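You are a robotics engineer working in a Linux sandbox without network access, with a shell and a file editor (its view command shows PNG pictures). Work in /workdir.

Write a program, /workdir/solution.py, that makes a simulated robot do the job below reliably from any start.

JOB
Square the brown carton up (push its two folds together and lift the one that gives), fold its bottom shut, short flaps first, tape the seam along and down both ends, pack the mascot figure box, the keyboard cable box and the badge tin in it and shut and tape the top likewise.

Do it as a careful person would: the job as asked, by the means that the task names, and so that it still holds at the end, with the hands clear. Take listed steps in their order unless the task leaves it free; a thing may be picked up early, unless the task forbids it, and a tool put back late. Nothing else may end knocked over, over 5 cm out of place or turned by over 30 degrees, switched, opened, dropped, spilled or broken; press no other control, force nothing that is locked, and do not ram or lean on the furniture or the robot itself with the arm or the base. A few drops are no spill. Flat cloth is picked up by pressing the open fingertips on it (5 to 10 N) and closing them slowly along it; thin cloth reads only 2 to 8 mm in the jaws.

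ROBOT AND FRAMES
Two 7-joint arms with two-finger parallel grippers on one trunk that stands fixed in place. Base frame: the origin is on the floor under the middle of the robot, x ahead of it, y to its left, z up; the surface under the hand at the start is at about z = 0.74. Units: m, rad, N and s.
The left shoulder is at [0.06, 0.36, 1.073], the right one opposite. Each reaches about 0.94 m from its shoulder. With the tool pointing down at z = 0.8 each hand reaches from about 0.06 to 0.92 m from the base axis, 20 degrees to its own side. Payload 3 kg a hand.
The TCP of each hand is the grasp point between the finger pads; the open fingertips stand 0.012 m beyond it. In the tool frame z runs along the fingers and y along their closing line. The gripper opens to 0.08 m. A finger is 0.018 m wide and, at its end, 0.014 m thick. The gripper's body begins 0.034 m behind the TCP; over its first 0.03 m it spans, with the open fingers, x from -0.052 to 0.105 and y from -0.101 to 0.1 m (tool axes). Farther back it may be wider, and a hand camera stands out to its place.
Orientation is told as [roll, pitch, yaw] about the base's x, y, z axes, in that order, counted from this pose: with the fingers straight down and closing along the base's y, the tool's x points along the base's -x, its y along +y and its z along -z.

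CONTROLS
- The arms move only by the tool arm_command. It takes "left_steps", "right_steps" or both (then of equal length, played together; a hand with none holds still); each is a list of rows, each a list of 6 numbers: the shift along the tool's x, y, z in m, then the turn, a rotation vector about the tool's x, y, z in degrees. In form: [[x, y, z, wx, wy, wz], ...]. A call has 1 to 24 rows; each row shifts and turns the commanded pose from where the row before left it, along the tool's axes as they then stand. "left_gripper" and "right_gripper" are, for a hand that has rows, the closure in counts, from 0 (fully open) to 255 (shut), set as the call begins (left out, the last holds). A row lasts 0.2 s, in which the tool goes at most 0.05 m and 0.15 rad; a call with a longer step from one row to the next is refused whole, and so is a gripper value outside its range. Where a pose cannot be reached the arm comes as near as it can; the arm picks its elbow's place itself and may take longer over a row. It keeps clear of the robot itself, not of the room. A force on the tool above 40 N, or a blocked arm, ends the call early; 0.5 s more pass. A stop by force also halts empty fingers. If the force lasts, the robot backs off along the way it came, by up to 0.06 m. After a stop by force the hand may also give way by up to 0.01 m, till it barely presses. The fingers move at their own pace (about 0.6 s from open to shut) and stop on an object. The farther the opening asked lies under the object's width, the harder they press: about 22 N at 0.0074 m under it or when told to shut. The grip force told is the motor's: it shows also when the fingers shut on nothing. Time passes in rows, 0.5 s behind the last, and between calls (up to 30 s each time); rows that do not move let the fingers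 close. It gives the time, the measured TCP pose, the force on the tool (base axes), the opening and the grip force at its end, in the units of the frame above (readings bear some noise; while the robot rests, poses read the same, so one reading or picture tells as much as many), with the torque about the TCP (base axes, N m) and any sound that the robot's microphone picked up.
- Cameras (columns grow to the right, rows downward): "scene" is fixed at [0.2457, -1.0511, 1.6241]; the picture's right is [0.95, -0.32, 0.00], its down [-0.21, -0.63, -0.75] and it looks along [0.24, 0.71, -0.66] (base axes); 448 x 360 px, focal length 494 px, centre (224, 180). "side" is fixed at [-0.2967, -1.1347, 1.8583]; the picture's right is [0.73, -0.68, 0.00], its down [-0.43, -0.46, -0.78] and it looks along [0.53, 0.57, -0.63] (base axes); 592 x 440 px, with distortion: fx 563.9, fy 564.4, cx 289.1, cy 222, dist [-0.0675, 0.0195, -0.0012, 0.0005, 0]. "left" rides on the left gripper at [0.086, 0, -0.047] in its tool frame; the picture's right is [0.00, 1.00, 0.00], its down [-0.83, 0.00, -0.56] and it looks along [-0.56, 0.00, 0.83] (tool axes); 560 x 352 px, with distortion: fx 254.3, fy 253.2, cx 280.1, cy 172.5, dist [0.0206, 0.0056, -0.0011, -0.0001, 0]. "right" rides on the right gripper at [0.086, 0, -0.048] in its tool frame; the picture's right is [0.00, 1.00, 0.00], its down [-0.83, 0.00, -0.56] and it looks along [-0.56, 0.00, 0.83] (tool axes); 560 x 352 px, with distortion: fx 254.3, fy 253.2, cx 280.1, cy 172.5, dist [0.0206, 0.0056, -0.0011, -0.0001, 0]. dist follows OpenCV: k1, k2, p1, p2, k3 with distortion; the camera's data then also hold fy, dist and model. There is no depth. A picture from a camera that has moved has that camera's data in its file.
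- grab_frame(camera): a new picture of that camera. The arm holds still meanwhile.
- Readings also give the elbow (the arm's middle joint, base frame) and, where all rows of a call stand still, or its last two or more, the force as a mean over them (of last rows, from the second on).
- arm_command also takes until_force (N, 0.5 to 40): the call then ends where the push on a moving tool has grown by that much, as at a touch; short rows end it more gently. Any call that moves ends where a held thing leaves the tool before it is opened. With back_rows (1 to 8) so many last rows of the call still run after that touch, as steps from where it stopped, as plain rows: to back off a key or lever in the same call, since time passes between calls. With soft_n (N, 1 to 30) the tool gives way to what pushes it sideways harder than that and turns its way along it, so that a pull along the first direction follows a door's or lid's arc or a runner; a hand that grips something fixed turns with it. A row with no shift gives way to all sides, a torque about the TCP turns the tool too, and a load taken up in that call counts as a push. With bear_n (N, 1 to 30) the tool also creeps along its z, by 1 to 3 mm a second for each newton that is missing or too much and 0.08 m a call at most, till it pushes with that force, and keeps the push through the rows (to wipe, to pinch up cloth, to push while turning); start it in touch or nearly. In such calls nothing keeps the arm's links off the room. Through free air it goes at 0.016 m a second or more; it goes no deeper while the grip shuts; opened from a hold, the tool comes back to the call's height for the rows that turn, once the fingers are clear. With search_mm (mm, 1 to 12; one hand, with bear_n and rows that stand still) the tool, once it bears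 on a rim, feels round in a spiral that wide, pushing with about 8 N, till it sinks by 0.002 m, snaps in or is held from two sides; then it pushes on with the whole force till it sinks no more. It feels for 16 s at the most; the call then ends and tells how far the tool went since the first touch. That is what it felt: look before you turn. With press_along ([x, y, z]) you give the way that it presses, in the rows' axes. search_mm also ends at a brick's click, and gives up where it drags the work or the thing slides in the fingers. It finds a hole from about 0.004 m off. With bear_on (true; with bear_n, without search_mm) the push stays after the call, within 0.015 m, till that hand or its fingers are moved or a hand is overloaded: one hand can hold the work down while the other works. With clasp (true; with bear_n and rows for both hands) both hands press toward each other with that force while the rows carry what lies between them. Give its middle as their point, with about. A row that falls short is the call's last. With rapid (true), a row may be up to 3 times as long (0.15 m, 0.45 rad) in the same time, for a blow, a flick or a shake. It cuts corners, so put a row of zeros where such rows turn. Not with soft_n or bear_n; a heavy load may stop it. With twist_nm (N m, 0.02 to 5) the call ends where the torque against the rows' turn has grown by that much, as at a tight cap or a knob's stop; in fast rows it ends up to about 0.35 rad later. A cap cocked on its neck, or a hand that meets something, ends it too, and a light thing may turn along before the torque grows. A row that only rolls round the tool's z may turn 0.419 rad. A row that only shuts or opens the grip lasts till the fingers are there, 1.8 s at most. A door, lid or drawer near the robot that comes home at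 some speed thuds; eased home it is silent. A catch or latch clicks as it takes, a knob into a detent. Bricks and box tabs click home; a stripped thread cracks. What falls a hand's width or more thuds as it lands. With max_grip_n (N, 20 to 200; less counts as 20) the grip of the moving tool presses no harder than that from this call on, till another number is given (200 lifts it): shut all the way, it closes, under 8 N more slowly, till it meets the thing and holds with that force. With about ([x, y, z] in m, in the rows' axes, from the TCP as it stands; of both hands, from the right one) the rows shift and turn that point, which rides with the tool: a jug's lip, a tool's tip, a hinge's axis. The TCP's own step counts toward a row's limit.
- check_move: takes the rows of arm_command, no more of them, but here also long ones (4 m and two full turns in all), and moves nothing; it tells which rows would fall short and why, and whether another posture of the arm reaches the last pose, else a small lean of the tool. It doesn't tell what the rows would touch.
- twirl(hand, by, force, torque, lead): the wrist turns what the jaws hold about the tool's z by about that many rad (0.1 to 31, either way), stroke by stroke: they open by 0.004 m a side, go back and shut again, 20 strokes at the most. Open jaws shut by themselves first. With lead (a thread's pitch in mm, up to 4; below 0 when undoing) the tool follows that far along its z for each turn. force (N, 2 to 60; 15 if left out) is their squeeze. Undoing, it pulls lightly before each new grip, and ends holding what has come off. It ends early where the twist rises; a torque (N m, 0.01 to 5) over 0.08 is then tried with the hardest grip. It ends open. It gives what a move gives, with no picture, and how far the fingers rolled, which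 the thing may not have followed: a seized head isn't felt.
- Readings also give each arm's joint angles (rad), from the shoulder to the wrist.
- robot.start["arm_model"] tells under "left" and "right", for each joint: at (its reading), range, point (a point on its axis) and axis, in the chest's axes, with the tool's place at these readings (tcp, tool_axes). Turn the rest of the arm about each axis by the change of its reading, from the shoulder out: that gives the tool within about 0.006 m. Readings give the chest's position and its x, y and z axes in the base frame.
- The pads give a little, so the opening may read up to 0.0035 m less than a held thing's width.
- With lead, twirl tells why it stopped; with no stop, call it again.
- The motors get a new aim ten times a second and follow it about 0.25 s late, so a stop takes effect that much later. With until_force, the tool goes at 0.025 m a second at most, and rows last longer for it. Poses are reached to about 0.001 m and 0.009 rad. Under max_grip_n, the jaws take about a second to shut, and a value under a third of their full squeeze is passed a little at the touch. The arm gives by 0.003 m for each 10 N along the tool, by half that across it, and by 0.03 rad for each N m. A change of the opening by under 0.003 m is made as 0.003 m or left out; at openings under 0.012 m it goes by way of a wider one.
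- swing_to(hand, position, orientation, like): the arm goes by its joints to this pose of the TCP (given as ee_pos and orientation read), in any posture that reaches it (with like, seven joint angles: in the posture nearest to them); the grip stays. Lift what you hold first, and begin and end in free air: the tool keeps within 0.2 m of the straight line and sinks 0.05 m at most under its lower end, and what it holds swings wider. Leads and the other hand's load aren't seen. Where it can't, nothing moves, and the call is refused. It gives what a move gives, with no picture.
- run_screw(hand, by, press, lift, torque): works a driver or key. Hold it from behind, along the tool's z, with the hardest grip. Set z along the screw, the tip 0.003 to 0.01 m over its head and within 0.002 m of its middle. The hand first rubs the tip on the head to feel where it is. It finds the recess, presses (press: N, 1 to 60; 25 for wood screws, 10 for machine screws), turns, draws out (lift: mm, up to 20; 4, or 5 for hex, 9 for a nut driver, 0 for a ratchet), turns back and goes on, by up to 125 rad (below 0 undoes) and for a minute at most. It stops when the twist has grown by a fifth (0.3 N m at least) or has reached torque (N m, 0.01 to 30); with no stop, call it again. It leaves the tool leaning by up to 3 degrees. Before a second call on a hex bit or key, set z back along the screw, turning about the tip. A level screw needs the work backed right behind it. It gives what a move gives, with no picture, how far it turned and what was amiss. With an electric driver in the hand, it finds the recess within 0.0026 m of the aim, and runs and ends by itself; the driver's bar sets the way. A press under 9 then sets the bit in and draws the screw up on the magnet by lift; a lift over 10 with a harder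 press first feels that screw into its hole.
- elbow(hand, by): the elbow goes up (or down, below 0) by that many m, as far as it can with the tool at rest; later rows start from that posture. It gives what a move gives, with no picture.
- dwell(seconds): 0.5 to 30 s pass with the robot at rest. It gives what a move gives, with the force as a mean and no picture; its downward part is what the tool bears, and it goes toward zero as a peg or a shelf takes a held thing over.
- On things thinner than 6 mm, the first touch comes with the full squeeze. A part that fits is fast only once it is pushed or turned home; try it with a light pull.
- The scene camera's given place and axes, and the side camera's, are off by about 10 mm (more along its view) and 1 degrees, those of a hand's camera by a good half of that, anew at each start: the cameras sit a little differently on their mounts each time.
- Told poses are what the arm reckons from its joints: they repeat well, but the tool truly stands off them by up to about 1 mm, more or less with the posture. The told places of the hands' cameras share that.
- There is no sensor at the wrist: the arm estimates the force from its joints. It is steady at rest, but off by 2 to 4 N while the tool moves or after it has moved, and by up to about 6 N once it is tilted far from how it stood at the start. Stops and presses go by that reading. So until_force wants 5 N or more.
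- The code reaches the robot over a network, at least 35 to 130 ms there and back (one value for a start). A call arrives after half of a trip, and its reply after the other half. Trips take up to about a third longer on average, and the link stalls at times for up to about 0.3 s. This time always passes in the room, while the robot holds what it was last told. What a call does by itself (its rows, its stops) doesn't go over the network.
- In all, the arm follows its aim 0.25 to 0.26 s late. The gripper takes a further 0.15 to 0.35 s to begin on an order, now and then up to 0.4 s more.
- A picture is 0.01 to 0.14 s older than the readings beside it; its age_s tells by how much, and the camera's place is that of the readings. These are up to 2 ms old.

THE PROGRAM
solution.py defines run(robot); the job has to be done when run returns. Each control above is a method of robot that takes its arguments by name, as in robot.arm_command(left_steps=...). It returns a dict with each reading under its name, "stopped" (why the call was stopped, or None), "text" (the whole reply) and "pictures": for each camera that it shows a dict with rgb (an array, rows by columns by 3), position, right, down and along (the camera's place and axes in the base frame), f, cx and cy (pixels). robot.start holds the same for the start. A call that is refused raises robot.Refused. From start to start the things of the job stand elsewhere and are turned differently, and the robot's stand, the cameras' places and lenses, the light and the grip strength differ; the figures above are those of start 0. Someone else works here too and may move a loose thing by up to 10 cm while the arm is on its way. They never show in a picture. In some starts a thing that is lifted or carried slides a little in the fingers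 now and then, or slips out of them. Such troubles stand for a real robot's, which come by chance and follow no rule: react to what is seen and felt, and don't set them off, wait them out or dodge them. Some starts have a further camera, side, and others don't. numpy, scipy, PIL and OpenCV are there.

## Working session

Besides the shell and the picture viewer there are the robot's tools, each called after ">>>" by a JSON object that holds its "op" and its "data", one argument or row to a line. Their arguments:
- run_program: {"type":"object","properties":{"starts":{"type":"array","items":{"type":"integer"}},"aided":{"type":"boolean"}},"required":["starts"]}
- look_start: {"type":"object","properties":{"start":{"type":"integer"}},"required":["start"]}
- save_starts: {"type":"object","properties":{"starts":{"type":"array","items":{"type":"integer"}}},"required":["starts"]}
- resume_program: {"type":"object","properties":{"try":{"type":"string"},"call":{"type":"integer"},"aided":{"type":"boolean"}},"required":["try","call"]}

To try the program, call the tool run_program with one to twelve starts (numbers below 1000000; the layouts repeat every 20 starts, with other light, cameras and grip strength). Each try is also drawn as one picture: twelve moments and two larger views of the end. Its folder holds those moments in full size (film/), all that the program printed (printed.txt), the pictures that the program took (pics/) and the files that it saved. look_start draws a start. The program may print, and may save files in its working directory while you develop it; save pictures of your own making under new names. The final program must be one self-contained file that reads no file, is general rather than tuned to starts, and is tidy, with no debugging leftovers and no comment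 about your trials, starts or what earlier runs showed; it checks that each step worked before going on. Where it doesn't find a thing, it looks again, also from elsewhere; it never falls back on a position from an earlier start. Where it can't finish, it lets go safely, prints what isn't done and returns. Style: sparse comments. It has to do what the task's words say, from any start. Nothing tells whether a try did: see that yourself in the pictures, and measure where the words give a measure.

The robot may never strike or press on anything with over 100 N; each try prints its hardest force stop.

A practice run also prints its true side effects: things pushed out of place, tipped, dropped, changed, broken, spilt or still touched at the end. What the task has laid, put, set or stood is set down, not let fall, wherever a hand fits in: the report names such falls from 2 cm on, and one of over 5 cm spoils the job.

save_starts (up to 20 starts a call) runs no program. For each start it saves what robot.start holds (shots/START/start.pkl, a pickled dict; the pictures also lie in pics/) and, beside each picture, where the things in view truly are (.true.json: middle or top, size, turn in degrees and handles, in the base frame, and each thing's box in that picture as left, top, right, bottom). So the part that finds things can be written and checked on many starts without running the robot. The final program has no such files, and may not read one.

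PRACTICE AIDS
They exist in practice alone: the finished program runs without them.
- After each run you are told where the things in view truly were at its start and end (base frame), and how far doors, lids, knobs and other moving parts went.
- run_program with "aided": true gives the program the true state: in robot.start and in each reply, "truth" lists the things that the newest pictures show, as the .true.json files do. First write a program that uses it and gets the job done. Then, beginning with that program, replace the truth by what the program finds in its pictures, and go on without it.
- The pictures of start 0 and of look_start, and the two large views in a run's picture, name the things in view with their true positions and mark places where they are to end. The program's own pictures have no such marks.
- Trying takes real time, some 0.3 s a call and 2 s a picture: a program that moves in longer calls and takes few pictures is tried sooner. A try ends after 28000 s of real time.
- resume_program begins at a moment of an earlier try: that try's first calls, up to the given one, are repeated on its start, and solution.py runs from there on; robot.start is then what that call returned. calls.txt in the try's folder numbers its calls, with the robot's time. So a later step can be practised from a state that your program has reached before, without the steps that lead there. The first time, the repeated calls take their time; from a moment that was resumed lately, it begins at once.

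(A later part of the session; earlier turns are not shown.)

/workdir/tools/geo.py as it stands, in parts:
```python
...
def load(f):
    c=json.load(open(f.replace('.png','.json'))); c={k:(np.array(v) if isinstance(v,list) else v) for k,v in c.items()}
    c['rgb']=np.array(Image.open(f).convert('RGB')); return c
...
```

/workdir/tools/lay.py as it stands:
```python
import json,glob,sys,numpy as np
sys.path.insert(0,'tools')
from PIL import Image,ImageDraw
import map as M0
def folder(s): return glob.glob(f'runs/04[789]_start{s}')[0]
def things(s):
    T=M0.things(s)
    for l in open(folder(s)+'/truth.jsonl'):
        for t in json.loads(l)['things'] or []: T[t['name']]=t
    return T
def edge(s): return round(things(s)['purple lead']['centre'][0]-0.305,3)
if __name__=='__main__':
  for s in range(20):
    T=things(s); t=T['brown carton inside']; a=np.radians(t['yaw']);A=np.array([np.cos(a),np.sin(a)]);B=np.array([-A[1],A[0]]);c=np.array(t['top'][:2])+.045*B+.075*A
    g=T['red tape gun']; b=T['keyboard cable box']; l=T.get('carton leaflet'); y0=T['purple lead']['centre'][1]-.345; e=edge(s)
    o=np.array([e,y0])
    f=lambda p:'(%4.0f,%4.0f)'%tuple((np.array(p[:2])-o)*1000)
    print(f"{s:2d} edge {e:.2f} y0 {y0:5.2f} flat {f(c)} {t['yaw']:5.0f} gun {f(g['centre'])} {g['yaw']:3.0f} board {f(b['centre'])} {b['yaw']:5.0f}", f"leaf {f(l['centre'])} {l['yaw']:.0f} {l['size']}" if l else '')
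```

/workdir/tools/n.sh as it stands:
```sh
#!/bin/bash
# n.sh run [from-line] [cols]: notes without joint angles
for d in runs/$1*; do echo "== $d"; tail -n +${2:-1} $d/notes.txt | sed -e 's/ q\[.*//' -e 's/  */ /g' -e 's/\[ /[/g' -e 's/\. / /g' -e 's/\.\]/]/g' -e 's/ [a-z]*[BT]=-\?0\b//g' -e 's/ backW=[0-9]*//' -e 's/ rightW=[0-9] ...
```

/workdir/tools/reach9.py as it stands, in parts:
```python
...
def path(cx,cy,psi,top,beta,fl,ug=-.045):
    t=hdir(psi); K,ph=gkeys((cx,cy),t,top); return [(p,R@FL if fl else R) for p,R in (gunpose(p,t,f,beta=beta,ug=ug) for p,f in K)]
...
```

```bash
cd /workdir; tools/n.sh 054; tail -3 runs/054_start15/notes.txt | sed 's/.* q\[/q[/'
```

```text
== runs/054_start0
16 home (0.568,-0.206,92) 0.038 | t=13 F[-0 -0 -0][-0 -2 1] C[0.515, -0.175, 0.742] -90.0 0 leftW=2
19 flat (0.515,-0.250,-90) -0.002 (0.605,-0.235,-105) 0.012 | t=17 F[1 -1 1][-0 0 0] C[0.515, -0.175, 0.742] -90.0 0 leftW=2
19 slide (0.606,-0.264,-105) | t=17 F[1 -1 1][-0 0 0] C[0.515, -0.175, 0.742] -90.0 0 leftW=2
27 flat (0.605,-0.264,-105) -0.009 (0.611,-0.241,-105) 0.012 | t=30 F[-1 -0 1][0 1 1] C[0.624, -0.191, 0.742] -105.0 0 leftW=2
27 slide (0.611,-0.241,-105) | t=30 F[-1 -0 1][0 1 1] C[0.624, -0.191, 0.742] -105.0 0 leftW=2
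35 flat (0.611,-0.241,-105) 0.012 (0.611,-0.241,-105) 0.012 | t=40 F[-1 0 0][-1 0 0] C[0.63, -0.169, 0.742] -105.0 0 leftW=2
35 stand (0.544,-0.206,-90) 0.021 | t=40 F[-1 0 0][-1 0 0] C[0.63, -0.169, 0.742] -105.0 0 leftW=2
37 beside [0.2 -0.6 0.1] [-0.3 -0.3 0.8] | t=45 F[1 -0 2][-1 0 3] C[0.63, -0.169, 0.742] -105.0 0 leftW=2
39 pressed [5.5 11.4 1 ] [-3.9 -12 0.7] | t=48 F[3 24 6][-7 -25 6] C[0.631, -0.169, 0.742] -105.0 0 leftW=2
40 lifted [1.4 0.4 0.5] [-0.4 -2.5 0.4] | t=51 F[1 2 -0][-2 -4 1] C[0.63, -0.168, 0.742] -105.0 0 leftW=37
42 diamond [1.9 1.9 1.3] [-0.6 -2.1 2.7] | t=59 F[2 8 3][-5 -3 5] C[0.623, -0.196, 0.817] -105.0 47 leftW=135
43 stood [1.1 0.9 -0.1] [0.8 -2.7 1 ] | t=64 F[1 7 0][1 -4 1] C[0.467, -0.202, 0.867] -137.0 90 leftW=135
48 box (0.542,-0.207,51) | t=72 F[0 -0 1][-1 0 1] C[0.476, -0.168, 0.866] -129.0 90 leftW=98
51 pinch 0.003 | t=80 F[-1 0 0][-1 1 2] C[0.475, -0.167, 0.866] -129.0 90 leftW=98
59 box (0.568,-0.221,92) | t=89 F[1 -1 0][-1 -1 1] C[0.491, -0.219, 0.866] -88.0 90 leftW=86
62 pinch 0.003 | t=95 F[-1 -1 0][-1 2 1] C[0.491, -0.219, 0.866] -88.0 90 leftW=86
70 box (0.568,-0.206,92) | t=105 F[-1 -0 0][-1 2 1] C[0.491, -0.204, 0.866] -88.0 90 leftW=86
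73 shorts [-0.5 -1.9 4.7] [0.2 -0.5 4 ] | t=112 F[-0 -1 7][-0 1 11] C[0.49, -0.208, 0.866] -88.0 90 backT=1 leftB=118 leftW=89 rightB=124
79 box (0.567,-0.207,92) | t=117 F[2 -0 -2][1 1 2] C[0.49, -0.208, 0.866] -88.0 90 backT=1 frontT=1 leftB=60 leftW=89 rightB=63
82 far pinched 0.003 [-0.5 -0.4 1.3] | t=126 F[2 1 -0][2 -1 5] C[0.489, -0.196, 0.866] -88.0 90 backT=1 frontT=1 leftB=94 leftW=88 rightB=97
83 far 36 | t=129 F[3 0 2][-1 -1 5] C[0.488, -0.196, 0.866] -88.0 90 backB=34 backT=1 frontT=1 leftB=94 leftW=87 rightB=97
87 near pinched 0.003 | t=138 F[1 4 2][0 -2 -0] C[0.49, -0.201, 0.866] -87.0 90 backB=65 backT=1 frontB=-1 frontT=1 leftB=87 leftW=88 rightB=89
88 both 66 | t=142 F[3 2 1][0 1 4] C[0.489, -0.201, 0.866] -88.0 90 backB=65 frontB=66 frontT=2 leftB=89 leftW=89 rightB=89
95 box (0.567,-0.199,92) | t=153 F[0 -0 -0][-1 -1 1] C[0.49, -0.201, 0.866] -88.0 90 backB=34 frontB=31 frontT=1 leftB=85 leftW=90 rightB=86
100 held [0.7 -1.9 5.7] | t=162 F[0 1 11][-1 1 0] C[0.491, -0.201, 0.866] -88.0 90 backB=90 backT=2 frontB=90 frontT=2 leftB=90 leftW=90 rightB=90
== runs/054_start15
16 home (0.544,-0.206,88) 0.036 | t=12 F[2 -1 -1][-1 2 1] C[0.398, -0.161, 0.742] -6.0 0
19 flat (0.472,-0.169,-6) -0.002 (0.370,-0.229,-75) 0.007 | t=15 F[2 -1 1][-0 1 0] C[0.398, -0.161, 0.742] -6.0 0 leftW=2
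19 slide (0.381,-0.241,-51) | t=15 F[2 -1 1][-0 1 0] C[0.398, -0.161, 0.742] -6.0 0 leftW=2
28 flat (0.383,-0.242,-51) -0.001 (0.370,-0.229,-75) 0.007 | t=31 F[0 1 -1][1 2 0] C[0.336, -0.183, 0.742] -51.0 0 leftW=2
28 slide (0.370,-0.241,-75) | t=31 F[0 1 -1][1 2 0] C[0.336, -0.183, 0.742] -51.0 0 leftW=2
36 flat (0.372,-0.241,-74) -0.002 (0.370,-0.229,-75) 0.007 | t=43 F[1 -1 1][1 2 1] C[0.351, -0.169, 0.742] -74.0 0 leftW=2
36 slide (0.370,-0.229,-75) | t=43 F[1 -1 1][1 2 1] C[0.351, -0.169, 0.742] -74.0 0 leftW=2
44 flat (0.370,-0.230,-75) 0.007 (0.370,-0.229,-75) 0.007 | t=53 F[-1 1 0][0 1 0] C[0.351, -0.158, 0.742] -75.0 0 leftW=2
44 stand (0.360,-0.218,-100) 0.020 | t=53 F[-1 1 0][0 1 0] C[0.351, -0.158, 0.742] -75.0 0 leftW=2
46 beside [0.8 -0.1 0.3] [0.6 -0.7 1 ] | t=60 F[1 -1 0][1 2 0] C[0.351, -0.158, 0.742] -75.0 0 leftW=2
48 pressed [-2.2 9.3 0.4] [2.9 -9.9 1.4] | t=62 F[-6 25 9][8 -26 3] C[0.35, -0.157, 0.742] -75.0 0 leftW=2
49 lifted [-0.4 1.8 -0.2] [-0.3 -1.4 0.1] | t=65 F[-1 3 2][1 -2 2] C[0.35, -0.157, 0.742] -75.0 0 leftW=38
51 TROUBLE left hand out of reach, approached as far as the arm can | t=72 F[-2 9 -0][4 -9 3] C[0.358, -0.185, 0.819] -75.0 48 leftW=135
q[ 0.5  0.5  0.4  2.4 -0.6  0.4  0.1] [ 0.4  0.4 -0.6  2.7 -0.9 -0.  -1.1]
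q[ 0.5  0.5  0.4  2.4 -0.6  0.3  0.1] [ 0.1 -0.1 -0.2  2.9 -0.   0.3 -1.9]
q[ 0.   0.6  1.   2.6  0.1 -0.6 -0.6] [ 0.4 -0.1 -0.5  2.8  0.9  1.  -2.6]
```

View /workdir/runs/054_start0/film.png

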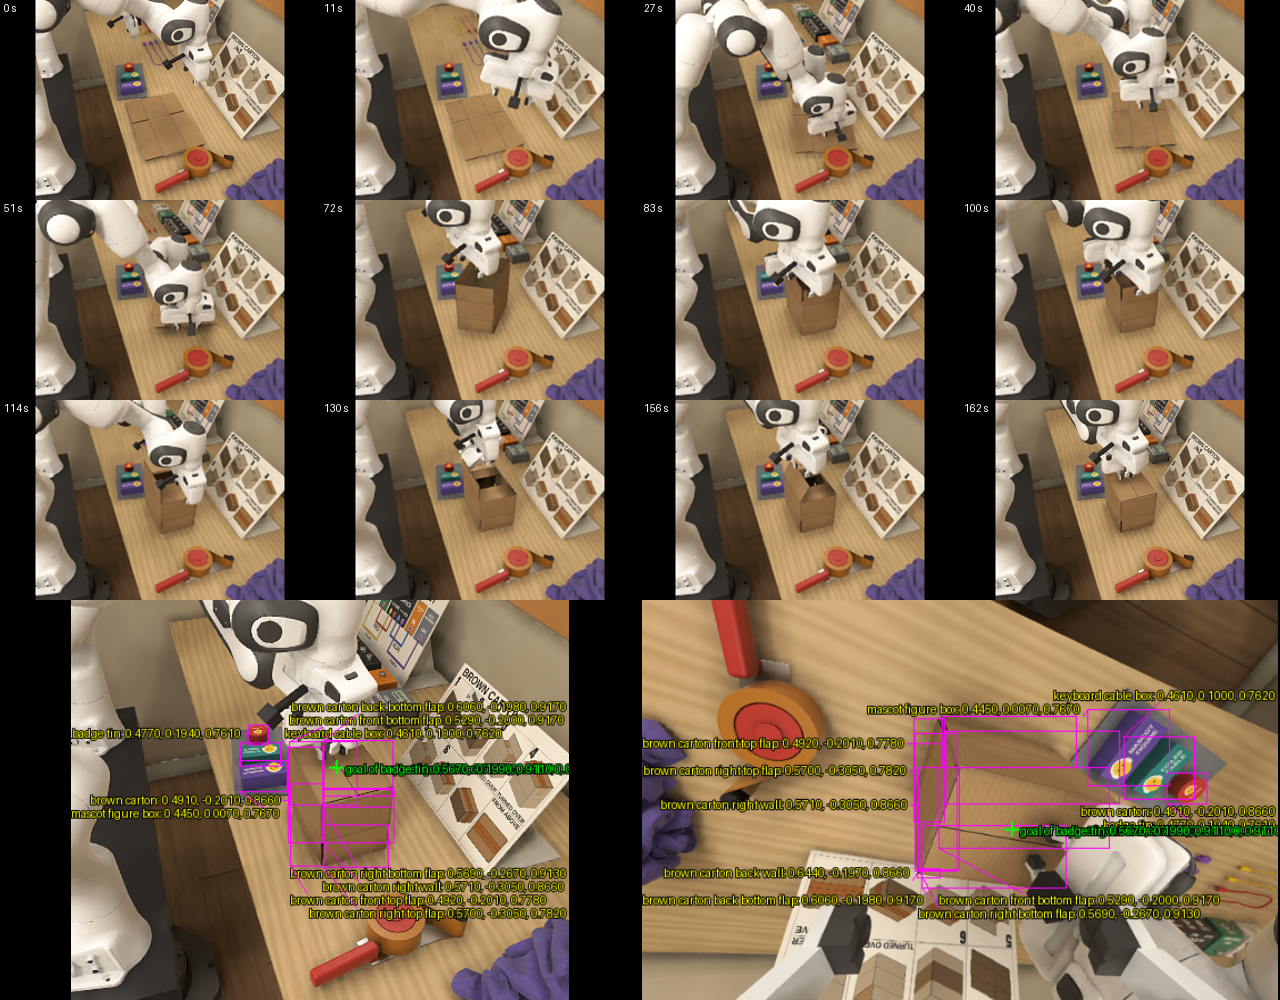

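```bash
cd /workdir; tail -4 runs/054_start15/calls.txt | cut -c1-400; cat exp/kin.py; python3 -c "
import pickle
s=pickle.load(open('shots/15/start.pkl','rb'))
for h in ('left','right'):
  print([j['range'] for j in s['arm_model'][h]['joints']] if 'joints' in s['arm_model'][h] else s['arm_model'][h])
"
```

```text
50 70.5 s arm_command
51 72.4 s arm_command
52 72.5 s grab_frame
53 72.6 s grab_frame
def spin(axis, ang):
    return Rot.from_rotvec(np.asarray(ang)[..., None] * axis).as_matrix()
def turn_between(w, u, v):
    return np.arctan2(np.cross(u, v) @ w, (u * v).sum(-1) - (u @ w) * (v @ w))
def two_turns(w1, w2, u, v, sign):
    """Angles about w1 and w2 that take u to v (w2 first)."""
    k, n = w1 @ w2, np.cross(w1, w2)
    a = (k * (u @ w2) - v @ w1) / (k * k - 1); b = (k * (v @ w1) - u @ w2) / (k * k - 1)
    g = ((u * u).sum(-1) - a * a - b * b - 2 * a * b * k) / (n @ n)
    m = a[:, None] * w1 + b[:, None] * w2 + sign * np.sqrt(np.abs(g))[:, None] * n
    return turn_between(w1, m, v), turn_between(w2, u, m), g >= 0
class Arm:
    def __init__(s, start, hand):
        m = start['arm_model'][hand]
        C = np.array(start['chest axes'], float).T; o = np.array(start['chest position'], float)
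        s.at = np.array(m['at']); s.lo, s.hi = np.array(m['range']).T
        s.pt = np.array(m['point']) @ C.T + o
        s.ax = np.array([unit(C @ a) for a in np.array(m['axis'])])
        s.tcp = C @ m['tcp'] + o
        s.R = Rot.from_matrix(C @ np.array(m['tool_axes']).T).as_matrix()
    def fk(s, q):
        R, t, pts = np.eye(3), np.zeros(3), []
        for i, d in enumerate(q - s.at):
            pts.append(R @ s.pt[i] + t)
            R = R @ spin(s.ax[i], d)
            t = pts[-1] - R @ s.pt[i]
        return R @ s.tcp + t, R @ s.R, np.array(pts)
    def margin(s, q): return np.minimum(q - s.lo, s.hi - q)
    def postures(s, p, R, n=230):
        """All joint solutions within the limits, sampled over the last joint."""
        ax, S, E, W, F = s.ax, s.pt[1], s.pt[3], s.pt[5], s.pt[6]
        d7 = np.linspace(s.lo[6], s.hi[6], n) - s.at[6]
        Rt = R @ s.R.T
        G = Rt @ spin(ax[6], -d7)
        Wn = p + Rt @ (F - s.tcp) + G @ (W - F)
        u, v = (x - ax[3] * (x @ ax[3]) for x in (W - E, S - E))
        c = (u @ u + v @ v - ((Wn - S) ** 2).sum(-1)) / (2 * np.linalg.norm(u) * np.linalg.norm(v))
        mid = turn_between(ax[3], u, v)
        d4 = mid + np.sign(-mid) * np.arccos(np.clip(c, -1, 1))
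        R4 = spin(ax[3], d4); out = []
        for s1 in (1, -1):
            d5, d6, ok = two_turns(ax[4], ax[5], np.einsum('nji,nj->ni', G, S - Wn), (S - E) @ R4 + E - W, s1)
            M = G @ (R4 @ spin(ax[4], d5) @ spin(ax[5], d6)).transpose(0, 2, 1)
            for s2 in (1, -1):
                d1, d2, ok2 = two_turns(ax[0], ax[1], np.tile(ax[2], (n, 1)), M @ ax[2], s2)
                N = (spin(ax[0], d1) @ spin(ax[1], d2)).transpose(0, 2, 1) @ M
                d3 = turn_between(ax[2], np.tile(ax[3], (n, 1)), N @ ax[3])
                q = np.column_stack([d1, d2, d3, d4, d5, d6, d7]) + s.at
                mid7 = (s.lo + s.hi) / 2
                q = (q - mid7 + np.pi) % (2 * np.pi) - np.pi + mid7
                out.append(q[ok & ok2 & (np.abs(c) <= 1) & (s.margin(q).min(1) >= 0)])
        return np.vstack(out)
    def route(s, poses, q0=None, jump=0.45):
        """The joint path along the poses that keeps farthest from the limits."""
        Q, back = [], []
        for k, (p, R) in enumerate(poses):
            q = s.postures(p, R)
            if not len(q): return -1 + k / len(poses), None
            m = s.margin(q).min(1)
            if k == 0: score = m if q0 is None else np.where(np.abs(q - q0).max(1) < jump, m, -9)
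            else:
                D = np.abs(q[:, None] - Q[-1][None]).max(2)
                c = np.where(D < jump, score[None] - 0.01 * D, -9); back.append(c.argmax(1)); score = np.minimum(c.max(1), m)
            if score.max() < -1: return -1 + k / len(poses), None
            Q.append(q)
        i = score.argmax(); best = score[i]; path = [Q[-1][i]]
        for q, b in zip(Q[-2::-1], back[::-1]): i = b[i]; path.append(q[i])
        return best, np.array(path[::-1])
{'at': [0.27925, 0.20403, 0.05882, 1.94814, -0.01414, 0.98978, 0.34488], 'range': [[-2.86234, 2.86234], [-1.72788, 1.72788], [-2.86234, 2.86234], [0.10472, 3.03687], [-2.86234, 2.86234], [-0.57596, 3.12414], [-3.64774, 2.07694]], 'point': [[0.06, 0.36, 0.0], [0.06, 0.36, 0.0], [0.1215, 0.3424, 0.3095], [0.1977, 0.3155, 0.2928], [0.5428, 0.1928, 0.151], [0.5428, 0.1928, 0.151], [0.6257, 0.163, 0.044]], 'axis': [[0.0, 0.0, -1.0], [0.2757, 0.9613, 0.0], [-0.1947, 0.0558, -0.9793], [0.3306, 0.9437, -0.0119], [-0.7868, 0.2825, 0.5487], [0.3379, 0.9412, -0.0001], [-0.0001, 0.0001, 1.0]], 'slides': [False, False, False, False, False, False, False], 'tcp': [0.6257, 0.163, -0.056], 'tool_axes': [[-1.0, -0.0003, -0.0001], [-0.0003, 1.0, -0.0001], [0.0001, -0.0001, -1.0]]}
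{'at': [-0.08273, -0.21886, -0.00663, 2.43316, -0.00209, 0.92956, -0.08814], 'range': [[-2.86234, 2.86234], [-1.72788, 1.72788], [-2.86234, 2.86234], [0.10472, 3.03687], [-2.86234, 2.86234], [-0.57596, 3.12414], [-3.64774, 2.07694]], 'point': [[0.06, -0.36, 0.0], [0.06, -0.36, 0.0], [-0.0084, -0.3543, 0.3085], [0.0718, -0.3615, 0.3264], [0.4271, -0.393, 0.162], [0.4271, -0.393, 0.162], [0.5146, -0.4007, 0.0548]], 'axis': [[0.0, 0.0, 1.0], [0.0826, 0.9966, 0.0], [-0.2164, 0.0179, 0.9761], [0.089, 0.996, 0.0014], [0.797, -0.0703, -0.5999], [0.0877, 0.9962, -0.0003], [-0.0022, -0.0001, -1.0]], 'slides': [False, False, False, False, False, False, False], 'tcp': [0.5143, -0.4008, -0.0452], 'tool_axes': [[-1.0, -0.0003, 0.0022], [-0.0003, 1.0, -0.0001], [-0.0022, -0.0001, -1.0]]}
```

```bash
cd /workdir; ls -l --time-style=full-iso solution.py runs/054_start0/ runs/054_start15/ | cut -c24-; tail -1 runs/054_start0/calls.txt; ls -ld --time-style=full-iso runs/048* | cut -c24-
```

```text
t 32695 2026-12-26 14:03:46.801574883 +0000 solution.py



t    2237 1970-01-01 00:00:00.000000000 +0000 calls.txt
t    4096 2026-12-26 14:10:35.457556531 +0000 film
t 1641049 1970-01-01 00:00:00.000000000 +0000 film.png
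t    1352 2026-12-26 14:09:52.761558448 +0000 looks.jsonl
t    6773 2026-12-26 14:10:05.513557876 +0000 notes.txt
t    4096 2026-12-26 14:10:07.642605462 +0000 pics
t       0 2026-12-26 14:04:56.946803334 +0000 printed.txt
t   32695 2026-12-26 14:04:56.230015428 +0000 solution.py
t   81739 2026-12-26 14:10:07.653557779 +0000 truth.jsonl



t    1127 1970-01-01 00:00:00.000000000 +0000 calls.txt
t    4096 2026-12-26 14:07:55.301563723 +0000 film
t 1577126 1970-01-01 00:00:00.000000000 +0000 film.png
t     905 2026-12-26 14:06:48.961566702 +0000 looks.jsonl
t    3595 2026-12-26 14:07:27.473564973 +0000 notes.txt
t    4096 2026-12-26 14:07:30.018241048 +0000 pics
t      65 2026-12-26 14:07:27.473564973 +0000 printed.txt
t   32695 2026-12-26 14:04:49.085572086 +0000 solution.py
t   55152 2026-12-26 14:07:30.033564858 +0000 truth.jsonl
102 162.1 s grab_frame
t 4096 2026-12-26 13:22:08.537687077 +0000 runs/048_start10
t 4096 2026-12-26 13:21:32.245688707 +0000 runs/048_start11
t 4096 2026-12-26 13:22:06.337687176 +0000 runs/048_start4
t 4096 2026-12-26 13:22:04.125687275 +0000 runs/048_start5
t 4096 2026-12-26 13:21:35.473688562 +0000 runs/048_start6
t 4096 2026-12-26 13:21:34.841688591 +0000 runs/048_start7
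t 4096 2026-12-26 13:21:37.509688471 +0000 runs/048_start8
t 4096 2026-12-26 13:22:09.265687045 +0000 runs/048_start9
```

```bash
cd /workdir; cat exp/e22.py; echo ----; cat exp/r1.py; echo; cat runs/035*/printed.txt | head -40 | cut -c1-170
```

```text
def run(robot):
    b = Bot(robot)
    C=V(0.4165,-0.1495,0.919); psi=250; e=hdir(psi); n=np.cross(Z,e)
    at=lambda s,h,y=0:C+s*e+h*Z+y*n
    G=Gun(b,at(-.135,-.05),psi,-20); b.cmd['right']=G.pose(G.st)
    b.go(left=(b.cmd['left'][0]-.004*Z,None),step=.003)
    def rep(t):
        p,R=b.pose('right'); r=p+R@V(-0.1865,-0.033,0); print(t,((r-C)@e*1000).round(1),((r-C)[2]*1000).round(1),'Fe',(b.force('right')@e).round(1),b.force('right')[2],b.force('left'),b.last['text'].split('\n')[-1][:30]*('heard' in b.last['text']))
    G.to([*at(-.13,-.055),None,-50]); rep('free')
    G.to([*at(-.114,-.055),None,None],step=.004); rep('wall')
    G.to([*at(-.114,-.002),None,None],step=.008); rep('c')
    G.to(*[[*at(-.1085-.006*np.cos(x),-.002+.009*np.sin(x)),None,-50+15*x] for x in (.4,.8,1.2,1.57)],[*at(-.07,.007),None,-10],step=.008); rep('top'); cart(b)
    p=b.cmd['left'][0]
    b.go(left=[(p+.02*Z,None),(p+.04*Z-.13*n-.03*e,None)])
    G.to([*at(.04,.007),None,20],[*at(.095,.007),None,50],step=.012); rep('edge'); cart(b)
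    RD=lean(rot(Z,-15)@-n,45,-1); both=lambda h:touch(at(-.02,h),Z,RD)
    b.go(left=[(b.cmd['left'][0]+.03*Z,RD),both(.05),both(.004)]); b.go(left=both(-.007),step=.003); rep('hold')
    G.to(*[[*at(.1085+.005*np.sin(x),-.002+.009*np.cos(x)),None,60] for x in (0,.4,.8,1.2,1.57)],step=.006); rep('corner')
    G.to([*at(.1135,-.078),None,60],step=.008); rep('down'); b.pic('scene')
    G.to([*at(.1145,-.078),None,48]); rep('48')
    G.to([*at(.1165,-.078),None,38]); rep('38')
    G.to([*at(.15,-.078),None,38],step=.008); rep('off'); cart(b)
    G.to([*at(.2,.03,.05),None,15],step=.02); b.pic('scene'); gun(b)
    p=b.cmd['left'][0]
    b.go(left=[(p+.02*Z,None),(p+.04*Z-.13*n-.03*e,None),cam_pose(at(-.24,.03,-.15),at(-.11,-.04),e-n)]); b.pic('left'); cart(b)
    u=hdir(0); v=np.cross(Z,u); p=V(0.513,-0.494,0.767)-0.045*u-0.016*v; R=down(0)
    b.go(right=[(p+.25*Z,R),(p+.02*Z,R)],step=.03,turn=.1); b.go(right=(p,R),step=.005); b.grip(right=90,n=3); b.go(right=(p+.2*Z,R)); gun(b); b.pic('scene'); b.pic('side'); cart(b); b.info(q=True)
----
def gunpose(roller,t,phi,ug=-0.052,beta=-16):
    u=-cos(phi)*Z-sin(phi)*t; v=sin(phi)*Z-cos(phi)*t; w=np.cross(u,v)
    return roller+(ug-0.1415)*u+0.033*v, frame(-w*cos(beta)+u*sin(beta),y=v)
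def run(robot):
    import re
    A = Arms(robot); _take(robot.start)
    A.swing('left',(vec(.45,.45,1.15),down(-60)))
    A.swing('right',(vec(.5,-.4,1.15),down(0)))
    def gp(C,psi,s,h,f): t=heading(psi); return gunpose(C+s*t+h*Z,t,f)
    A.swing('right',gp(vec(.56,-.16,.919),70,-.15,.07,-10),like=[-1.04,-1.0,1.24,2.8,-2.55,.75,.7])
    K=[(-.15,0,-25),(-.135,-.05,-45),(-.117,0,-45),(-.105,.01,-30),(-.07,.01,-15),(0,.01,0),(.095,.01,30),(.117,0,54),(.117,-.07,54),(.117,-.07,36),(.16,-.07,36)]
    seen=set()
    for psi in (52,60,68,76,84,92):
        print('psi',psi)
        for cx in (.46,.48,.50,.52,.56,.60):
            out=[]
            for cy in (-.22,-.18,-.14,-.10,-.06,-.02):
                r=''
                for top in (.919,.845):
                    o=robot.check_move(right_steps=A.rows(A.aim['right'],[gp(vec(cx,cy,top),psi,*k) for k in K]))
                    k=[x for x in o if 'fall short' in x]
                    if not k: r+='..'
                    else:
                        s=str(o[k[0]]); m=re.search(r'\d+',s); r+='0123456789abc'[int(m.group())]+('B' if 'body' in s or 'itself' in s else 'j')
                        key=re.sub(r'[\d.]+','#',s)[:80]
                        if key not in seen and len(seen)<4: seen.add(key); open('why.txt','a').write(s+'\n')
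                out.append(r)
            print(' ',cx,*out)

SHORT ["row 4 (row 4: the arm would meet the robot's body; short by 0.019 m and 0.0 rad)"]
0 [-68.  -0.   9.] dR [ 0.  -0.9  0.5] F [-3. -0.  6.] C [ -1. -78. -53.] -110.0 
mid [38. -0. 10.] dR [-0.1  0.3  0.4] F [-6.  0. 10.] C [ -1. -78. -53.] -110.0 rip, rip
edge [92.  0. 10.] dR [0.1 0.7 0.3] F [-4.  0.  3.] C [ -1. -78. -53.] -110.0 rip
corner [118.   1.  -2.] dR [-0.1 -0.1  0.2] F [-2.  2. -2.] C [ -1. -81. -53.] -110.0 
down [117.   0. -40.] dR [-0.2  0.   0.1] F [-2. -2. -3.] C [ -3. -80. -53.] -109.0 
down [117.   1. -75.] dR [-0.2 -0.1  0.1] F [-2.  1. -2.] C [ -3. -80. -53.] -109.0 
52 [116.   1. -75.] dR [-0.1  0.2  0.1] F [-1.  1. -5.] C [ -4. -80. -53.] -109.0 
46 [116.  -0. -75.] dR [-0.2  0.1  0.5] F [-1.  1. -4.] C [ -4. -80. -53.] -109.0 
40 [116.   1. -75.] dR [0.1 0.1 0.5] F [-3.  1. -4.] C [ -8. -80. -53.] -109.0 
34 [115.   1. -74.] dR [-0.1  0.2  0.3] F [-0. -0. -4.] C [-15. -80. -53.] -108.0 
off [150.   1. -76.] dR [-0.1 -0.2  0.2] F [-7. -0. -2.] C [-15. -80. -53.] -108.0 snap
    C [0.347, -0.108, 0.866] -108.0 90 backB=90 backW=91 frontB=90 frontT=1 leftB=90 leftT=0 leftW=89 rightB=90 rightT=-0 rightW=89
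away [198.  52.  29.] dR [0.1 0.2 0.4] F [-0. -0. -3.] C [-15. -80. -53.] -108.0 
    gun in tool: centre [-45.  16. 277.] handle [ 48.  -2. 277.] yaw 0.0 tilt 0 w 0.0518 G 0.1 M [-0.32  0.39  0.01]
    C [0.347, -0.108, 0.866] -108.0 90 backB=90 backT=1 backW=91 frontB=90 frontT=1 leftB=90 leftT=0 leftW=89 rightB=90 rightT=-0 rightW=89
[] t=201.7 
    l [0.3908 0.1107 0.978 ] err [ 0.5 -0.9 -0.3] F [-2.6 -1.2 -1.3] q [-1.01 -1.06  2.02  3.02 -2.73  2.03  1.05]
    r [ 0.4693 -0.5084  1.0463] err [ 1.3  1.6 -0.7] F [ 0.6  0.6 -1.5] q [-0.66 -0.32  0.3   2.47  0.11  0.99 -0.44]
```

View /workdir/runs/054_start15/film.png

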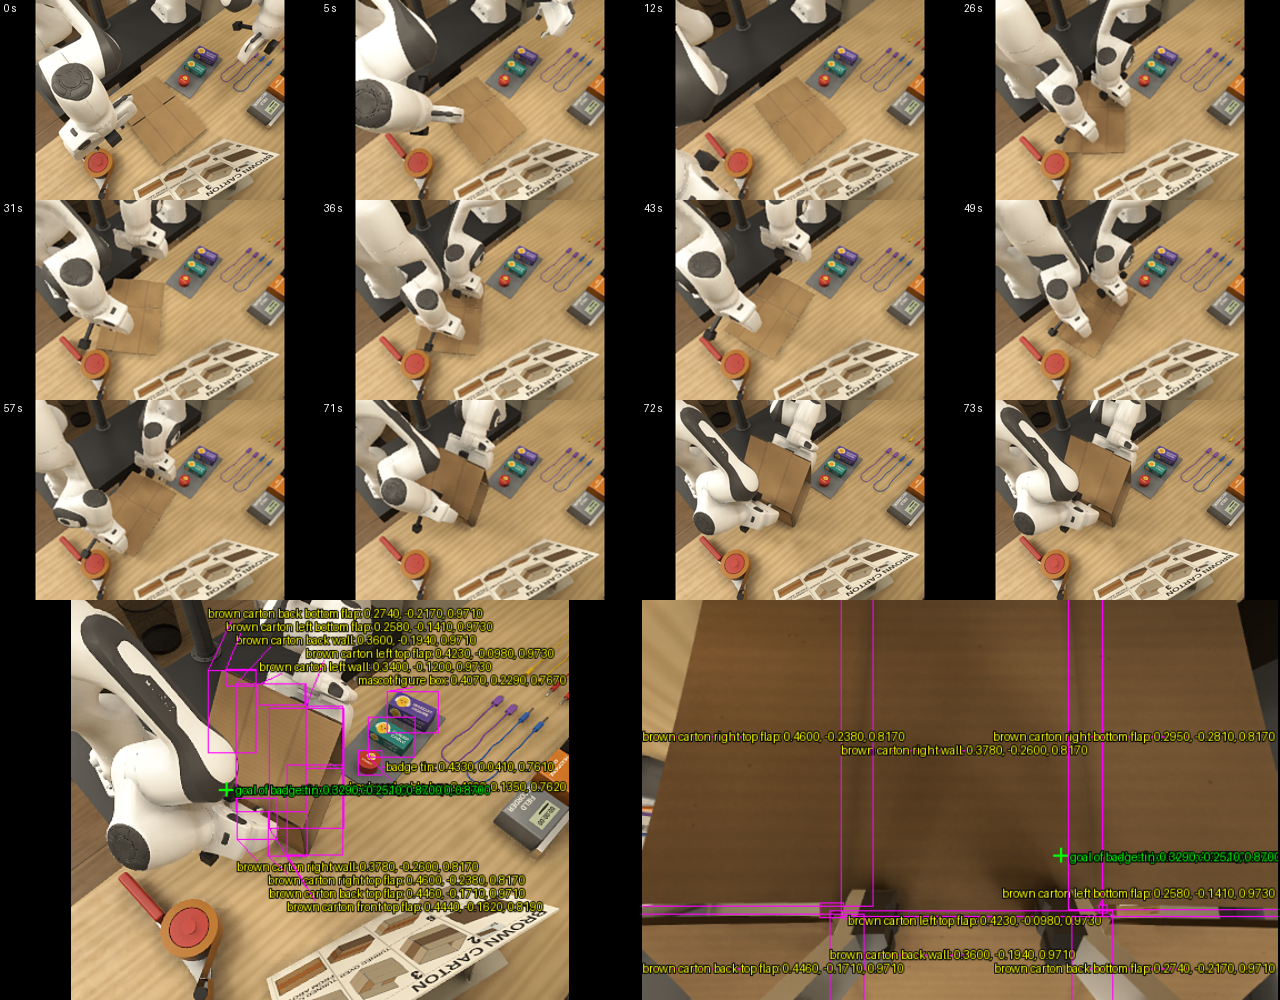

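```bash
cd /workdir; grep -E "pinched|far 36|both 66|held|shorts" runs/054_start0/notes.txt | sed -e 's/|.* q\[/q[/' ; grep -E " q |^\[|^b |clasp|^up|^set|^off|^[369]0" runs/042*/printed.txt | cut -c1-150
```

```text
73 shorts [-0.5 -1.9  4.7] [ 0.2 -0.5  4. ] q[ 0.3  0.6  0.5  1.8 -0.2  0.7  0.8] [-0.3  0.2  0.3  2.3  0.2  0.7 -0.2]
82 far pinched 0.003 [-0.5 -0.4  1.3] q[0.  0.7 0.7 1.7 1.4 0.7 0.9] [-0.3  0.1  0.6  2.4 -0.1  0.7  0.3]
83 far 36  q[-0.1  0.7  0.8  1.9  1.9  0.5 -0.1] [-0.3  0.1  0.6  2.4 -0.1  0.7  0.3]
87 near pinched 0.003 q[-0.   0.7  0.7  2.   2.2  0.7 -0.9] [-0.5  0.1  0.2  2.4  1.1  1.5  0.6]
88 both 66  q[-0.   0.7  0.7  1.9  2.2  0.7 -0.9] [-0.5  0.5  0.2  2.   0.9  1.7  1.7]
100 held [ 0.7 -1.9  5.7] q[ 0.2  0.8  0.7  1.6 -0.4  0.8 -0.5] [-0.3 -0.4  0.3  2.3  0.3  1.3 -0.5]
[beside] t=215 F [-2.  2. -2.] [2. 2. 2.] 
     q [-0.12  0.72  0.49  2.04  1.18  1.24  1.33] [-0.25  0.27 -0.07  2.7   1.38  1.39  0.17]
b [1, 2] [ 0.16  0.56 -0.13] [0.347, -0.108, 0.866] -108.0 90 0.0498
clasp [12, -12] [-0.22  0.66  0.11] [0.347, -0.109, 0.866] -108.0 90 0.0502
up [12, -10] [-0.33  0.26  0.13] [0.347, -0.109, 0.878] -108.0 90 0.0502
30 [10, -11] [-0.22  0.23 -0.13] [0.359, -0.124, 0.867] -107.0 64 0.0502
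60 [10, -9] [ 0.17  0.09 -0.17] [0.378, -0.137, 0.83] -107.0 47 0.0502
90 [8, -7] [ 0.41 -0.45  0.11] [0.441, -0.155, 0.752] -106.0 7 0.0502
[turned] t=224 F [-0.  9.  0.] [ 0. -8.  3.] 
     q [-0.15  0.72  0.65  2.13  1.57  0.96 -0.44] [-0.24  0.3  -0.05  2.67  1.41  1.39  0.17]
set [-1, 2] [ 0.34 -0.12  0.03] [0.452, -0.158, 0.742] -106.0 0 0.0498
off [-1, 2] [ 0.33 -0.05  0.04] [0.452, -0.158, 0.742] -106.0 0 0.0498
[beside] t=232 F [-1.  0. -1.] [-0.  0.  1.] 
     q [-0.07  0.86  0.48  1.86  1.13  1.3   1.74] [-0.27  0.36 -0.09  2.59  1.34  1.42  0.18]
b [0, 0] [-0.    0.26 -0.01] [0.452, -0.158, 0.742] -106.0 0 0.0498
clasp [9, -10] [0.1  0.29 0.08] [0.452, -0.163, 0.742] -107.0 0 0.0495
up [9, -7] [ 0.19  0.26 -0.  ] [0.452, -0.163, 0.752] -107.0 0 0.0498
30 [10, -11] [ 0.34  0.32 -0.27] [0.494, -0.172, 0.778] -107.0 29 0.0502
60 [8, -6] [ 0.53  0.24 -0.09] [0.523, -0.177, 0.785] -107.0 50 0.0502
90 [9, -9] [ 0.6   0.04 -0.02] [0.559, -0.188, 0.794] -106.0 84 0.0502
[turned] t=241 F [ 2.  9. -2.] [ 0. -9.  2.] 
     q [-0.16  0.82  0.66  2.08  1.46  0.89 -0.06] [-0.24  0.43 -0.05  2.62  1.43  1.38  0.1 ]
set [-1, 1] [ 0.23 -0.24 -0.06] [0.56, -0.191, 0.792] -106.0 90 0.0498
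off [-2, 1] [0.4  0.09 0.01] [0.56, -0.191, 0.792] -106.0 90 0.0498
```

```bash
cd /workdir
python3 - <<'E'
import sys; sys.path.insert(0,'tools')
import lay
for s in range(20):
    T=lay.things(s); print(s, round(lay.edge(s),2), *[f"{n[:4]}({T[n]['centre'][0]:.2f},{T[n]['centre'][1]:.2f},{T[n]['yaw']:.0f})" for n in ('mascot figure box','keyboard cable box','badge tin','red tape gun')])
E
```

```text
0 0.35 masc(0.45,0.01,174) keyb(0.46,0.10,170) badg(0.48,0.19,170) red (0.54,-0.53,10)
1 0.4 masc(0.61,0.19,95) keyb(0.70,0.20,91) badg(0.80,0.20,91) red (0.62,-0.41,13)
2 0.25 masc(0.32,0.14,88) keyb(0.42,0.13,84) badg(0.51,0.12,84) red (0.43,-0.41,17)
3 0.35 masc(0.61,0.12,-84) keyb(0.51,0.12,-88) badg(0.42,0.12,-88) red (0.56,-0.46,6)
4 0.25 masc(0.51,0.14,-83) keyb(0.42,0.14,-87) badg(0.32,0.13,-87) red (0.43,-0.45,7)
5 0.25 masc(0.41,0.08,-158) keyb(0.38,0.17,-162) badg(0.35,0.26,-162) red (0.47,-0.48,4)
6 0.4 masc(0.73,0.06,-90) keyb(0.64,0.07,-94) badg(0.55,0.07,-94) red (0.61,-0.52,9)
7 0.3 masc(0.58,0.03,-90) keyb(0.49,0.04,-94) badg(0.39,0.04,-94) red (0.53,-0.54,18)
8 0.3 masc(0.67,0.14,-80) keyb(0.57,0.13,-84) badg(0.48,0.12,-84) red (0.51,-0.49,0)
9 0.3 masc(0.59,0.06,-87) keyb(0.49,0.07,-91) badg(0.40,0.07,-91) red (0.53,-0.53,4)
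10 0.35 masc(0.47,0.37,16) keyb(0.49,0.28,12) badg(0.51,0.19,12) red (0.56,-0.38,10)
11 0.4 masc(0.70,0.16,-92) keyb(0.60,0.17,-96) badg(0.51,0.18,-96) red (0.57,-0.41,11)
12 0.25 masc(0.50,0.10,-73) keyb(0.41,0.07,-77) badg(0.32,0.05,-77) red (0.43,-0.53,8)
13 0.35 masc(0.48,0.30,4) keyb(0.48,0.21,0) badg(0.48,0.12,0) red (0.55,-0.43,9)
14 0.4 masc(0.66,0.10,-98) keyb(0.57,0.12,-102) badg(0.48,0.14,-102) red (0.62,-0.47,7)
15 0.25 masc(0.41,0.23,11) keyb(0.42,0.14,7) badg(0.43,0.04,7) red (0.43,-0.49,-1)
16 0.3 masc(0.48,0.21,87) keyb(0.57,0.20,84) badg(0.67,0.19,84) red (0.48,-0.36,15)
17 0.35 masc(0.54,0.05,-176) keyb(0.54,0.14,-179) badg(0.54,0.24,-179) red (0.55,-0.50,1)
18 0.35 masc(0.49,0.13,-170) keyb(0.48,0.22,-174) badg(0.47,0.32,-174) red (0.53,-0.40,8)
19 0.35 masc(0.51,0.29,-17) keyb(0.48,0.20,-21) badg(0.45,0.11,-21) red (0.53,-0.46,10)
```

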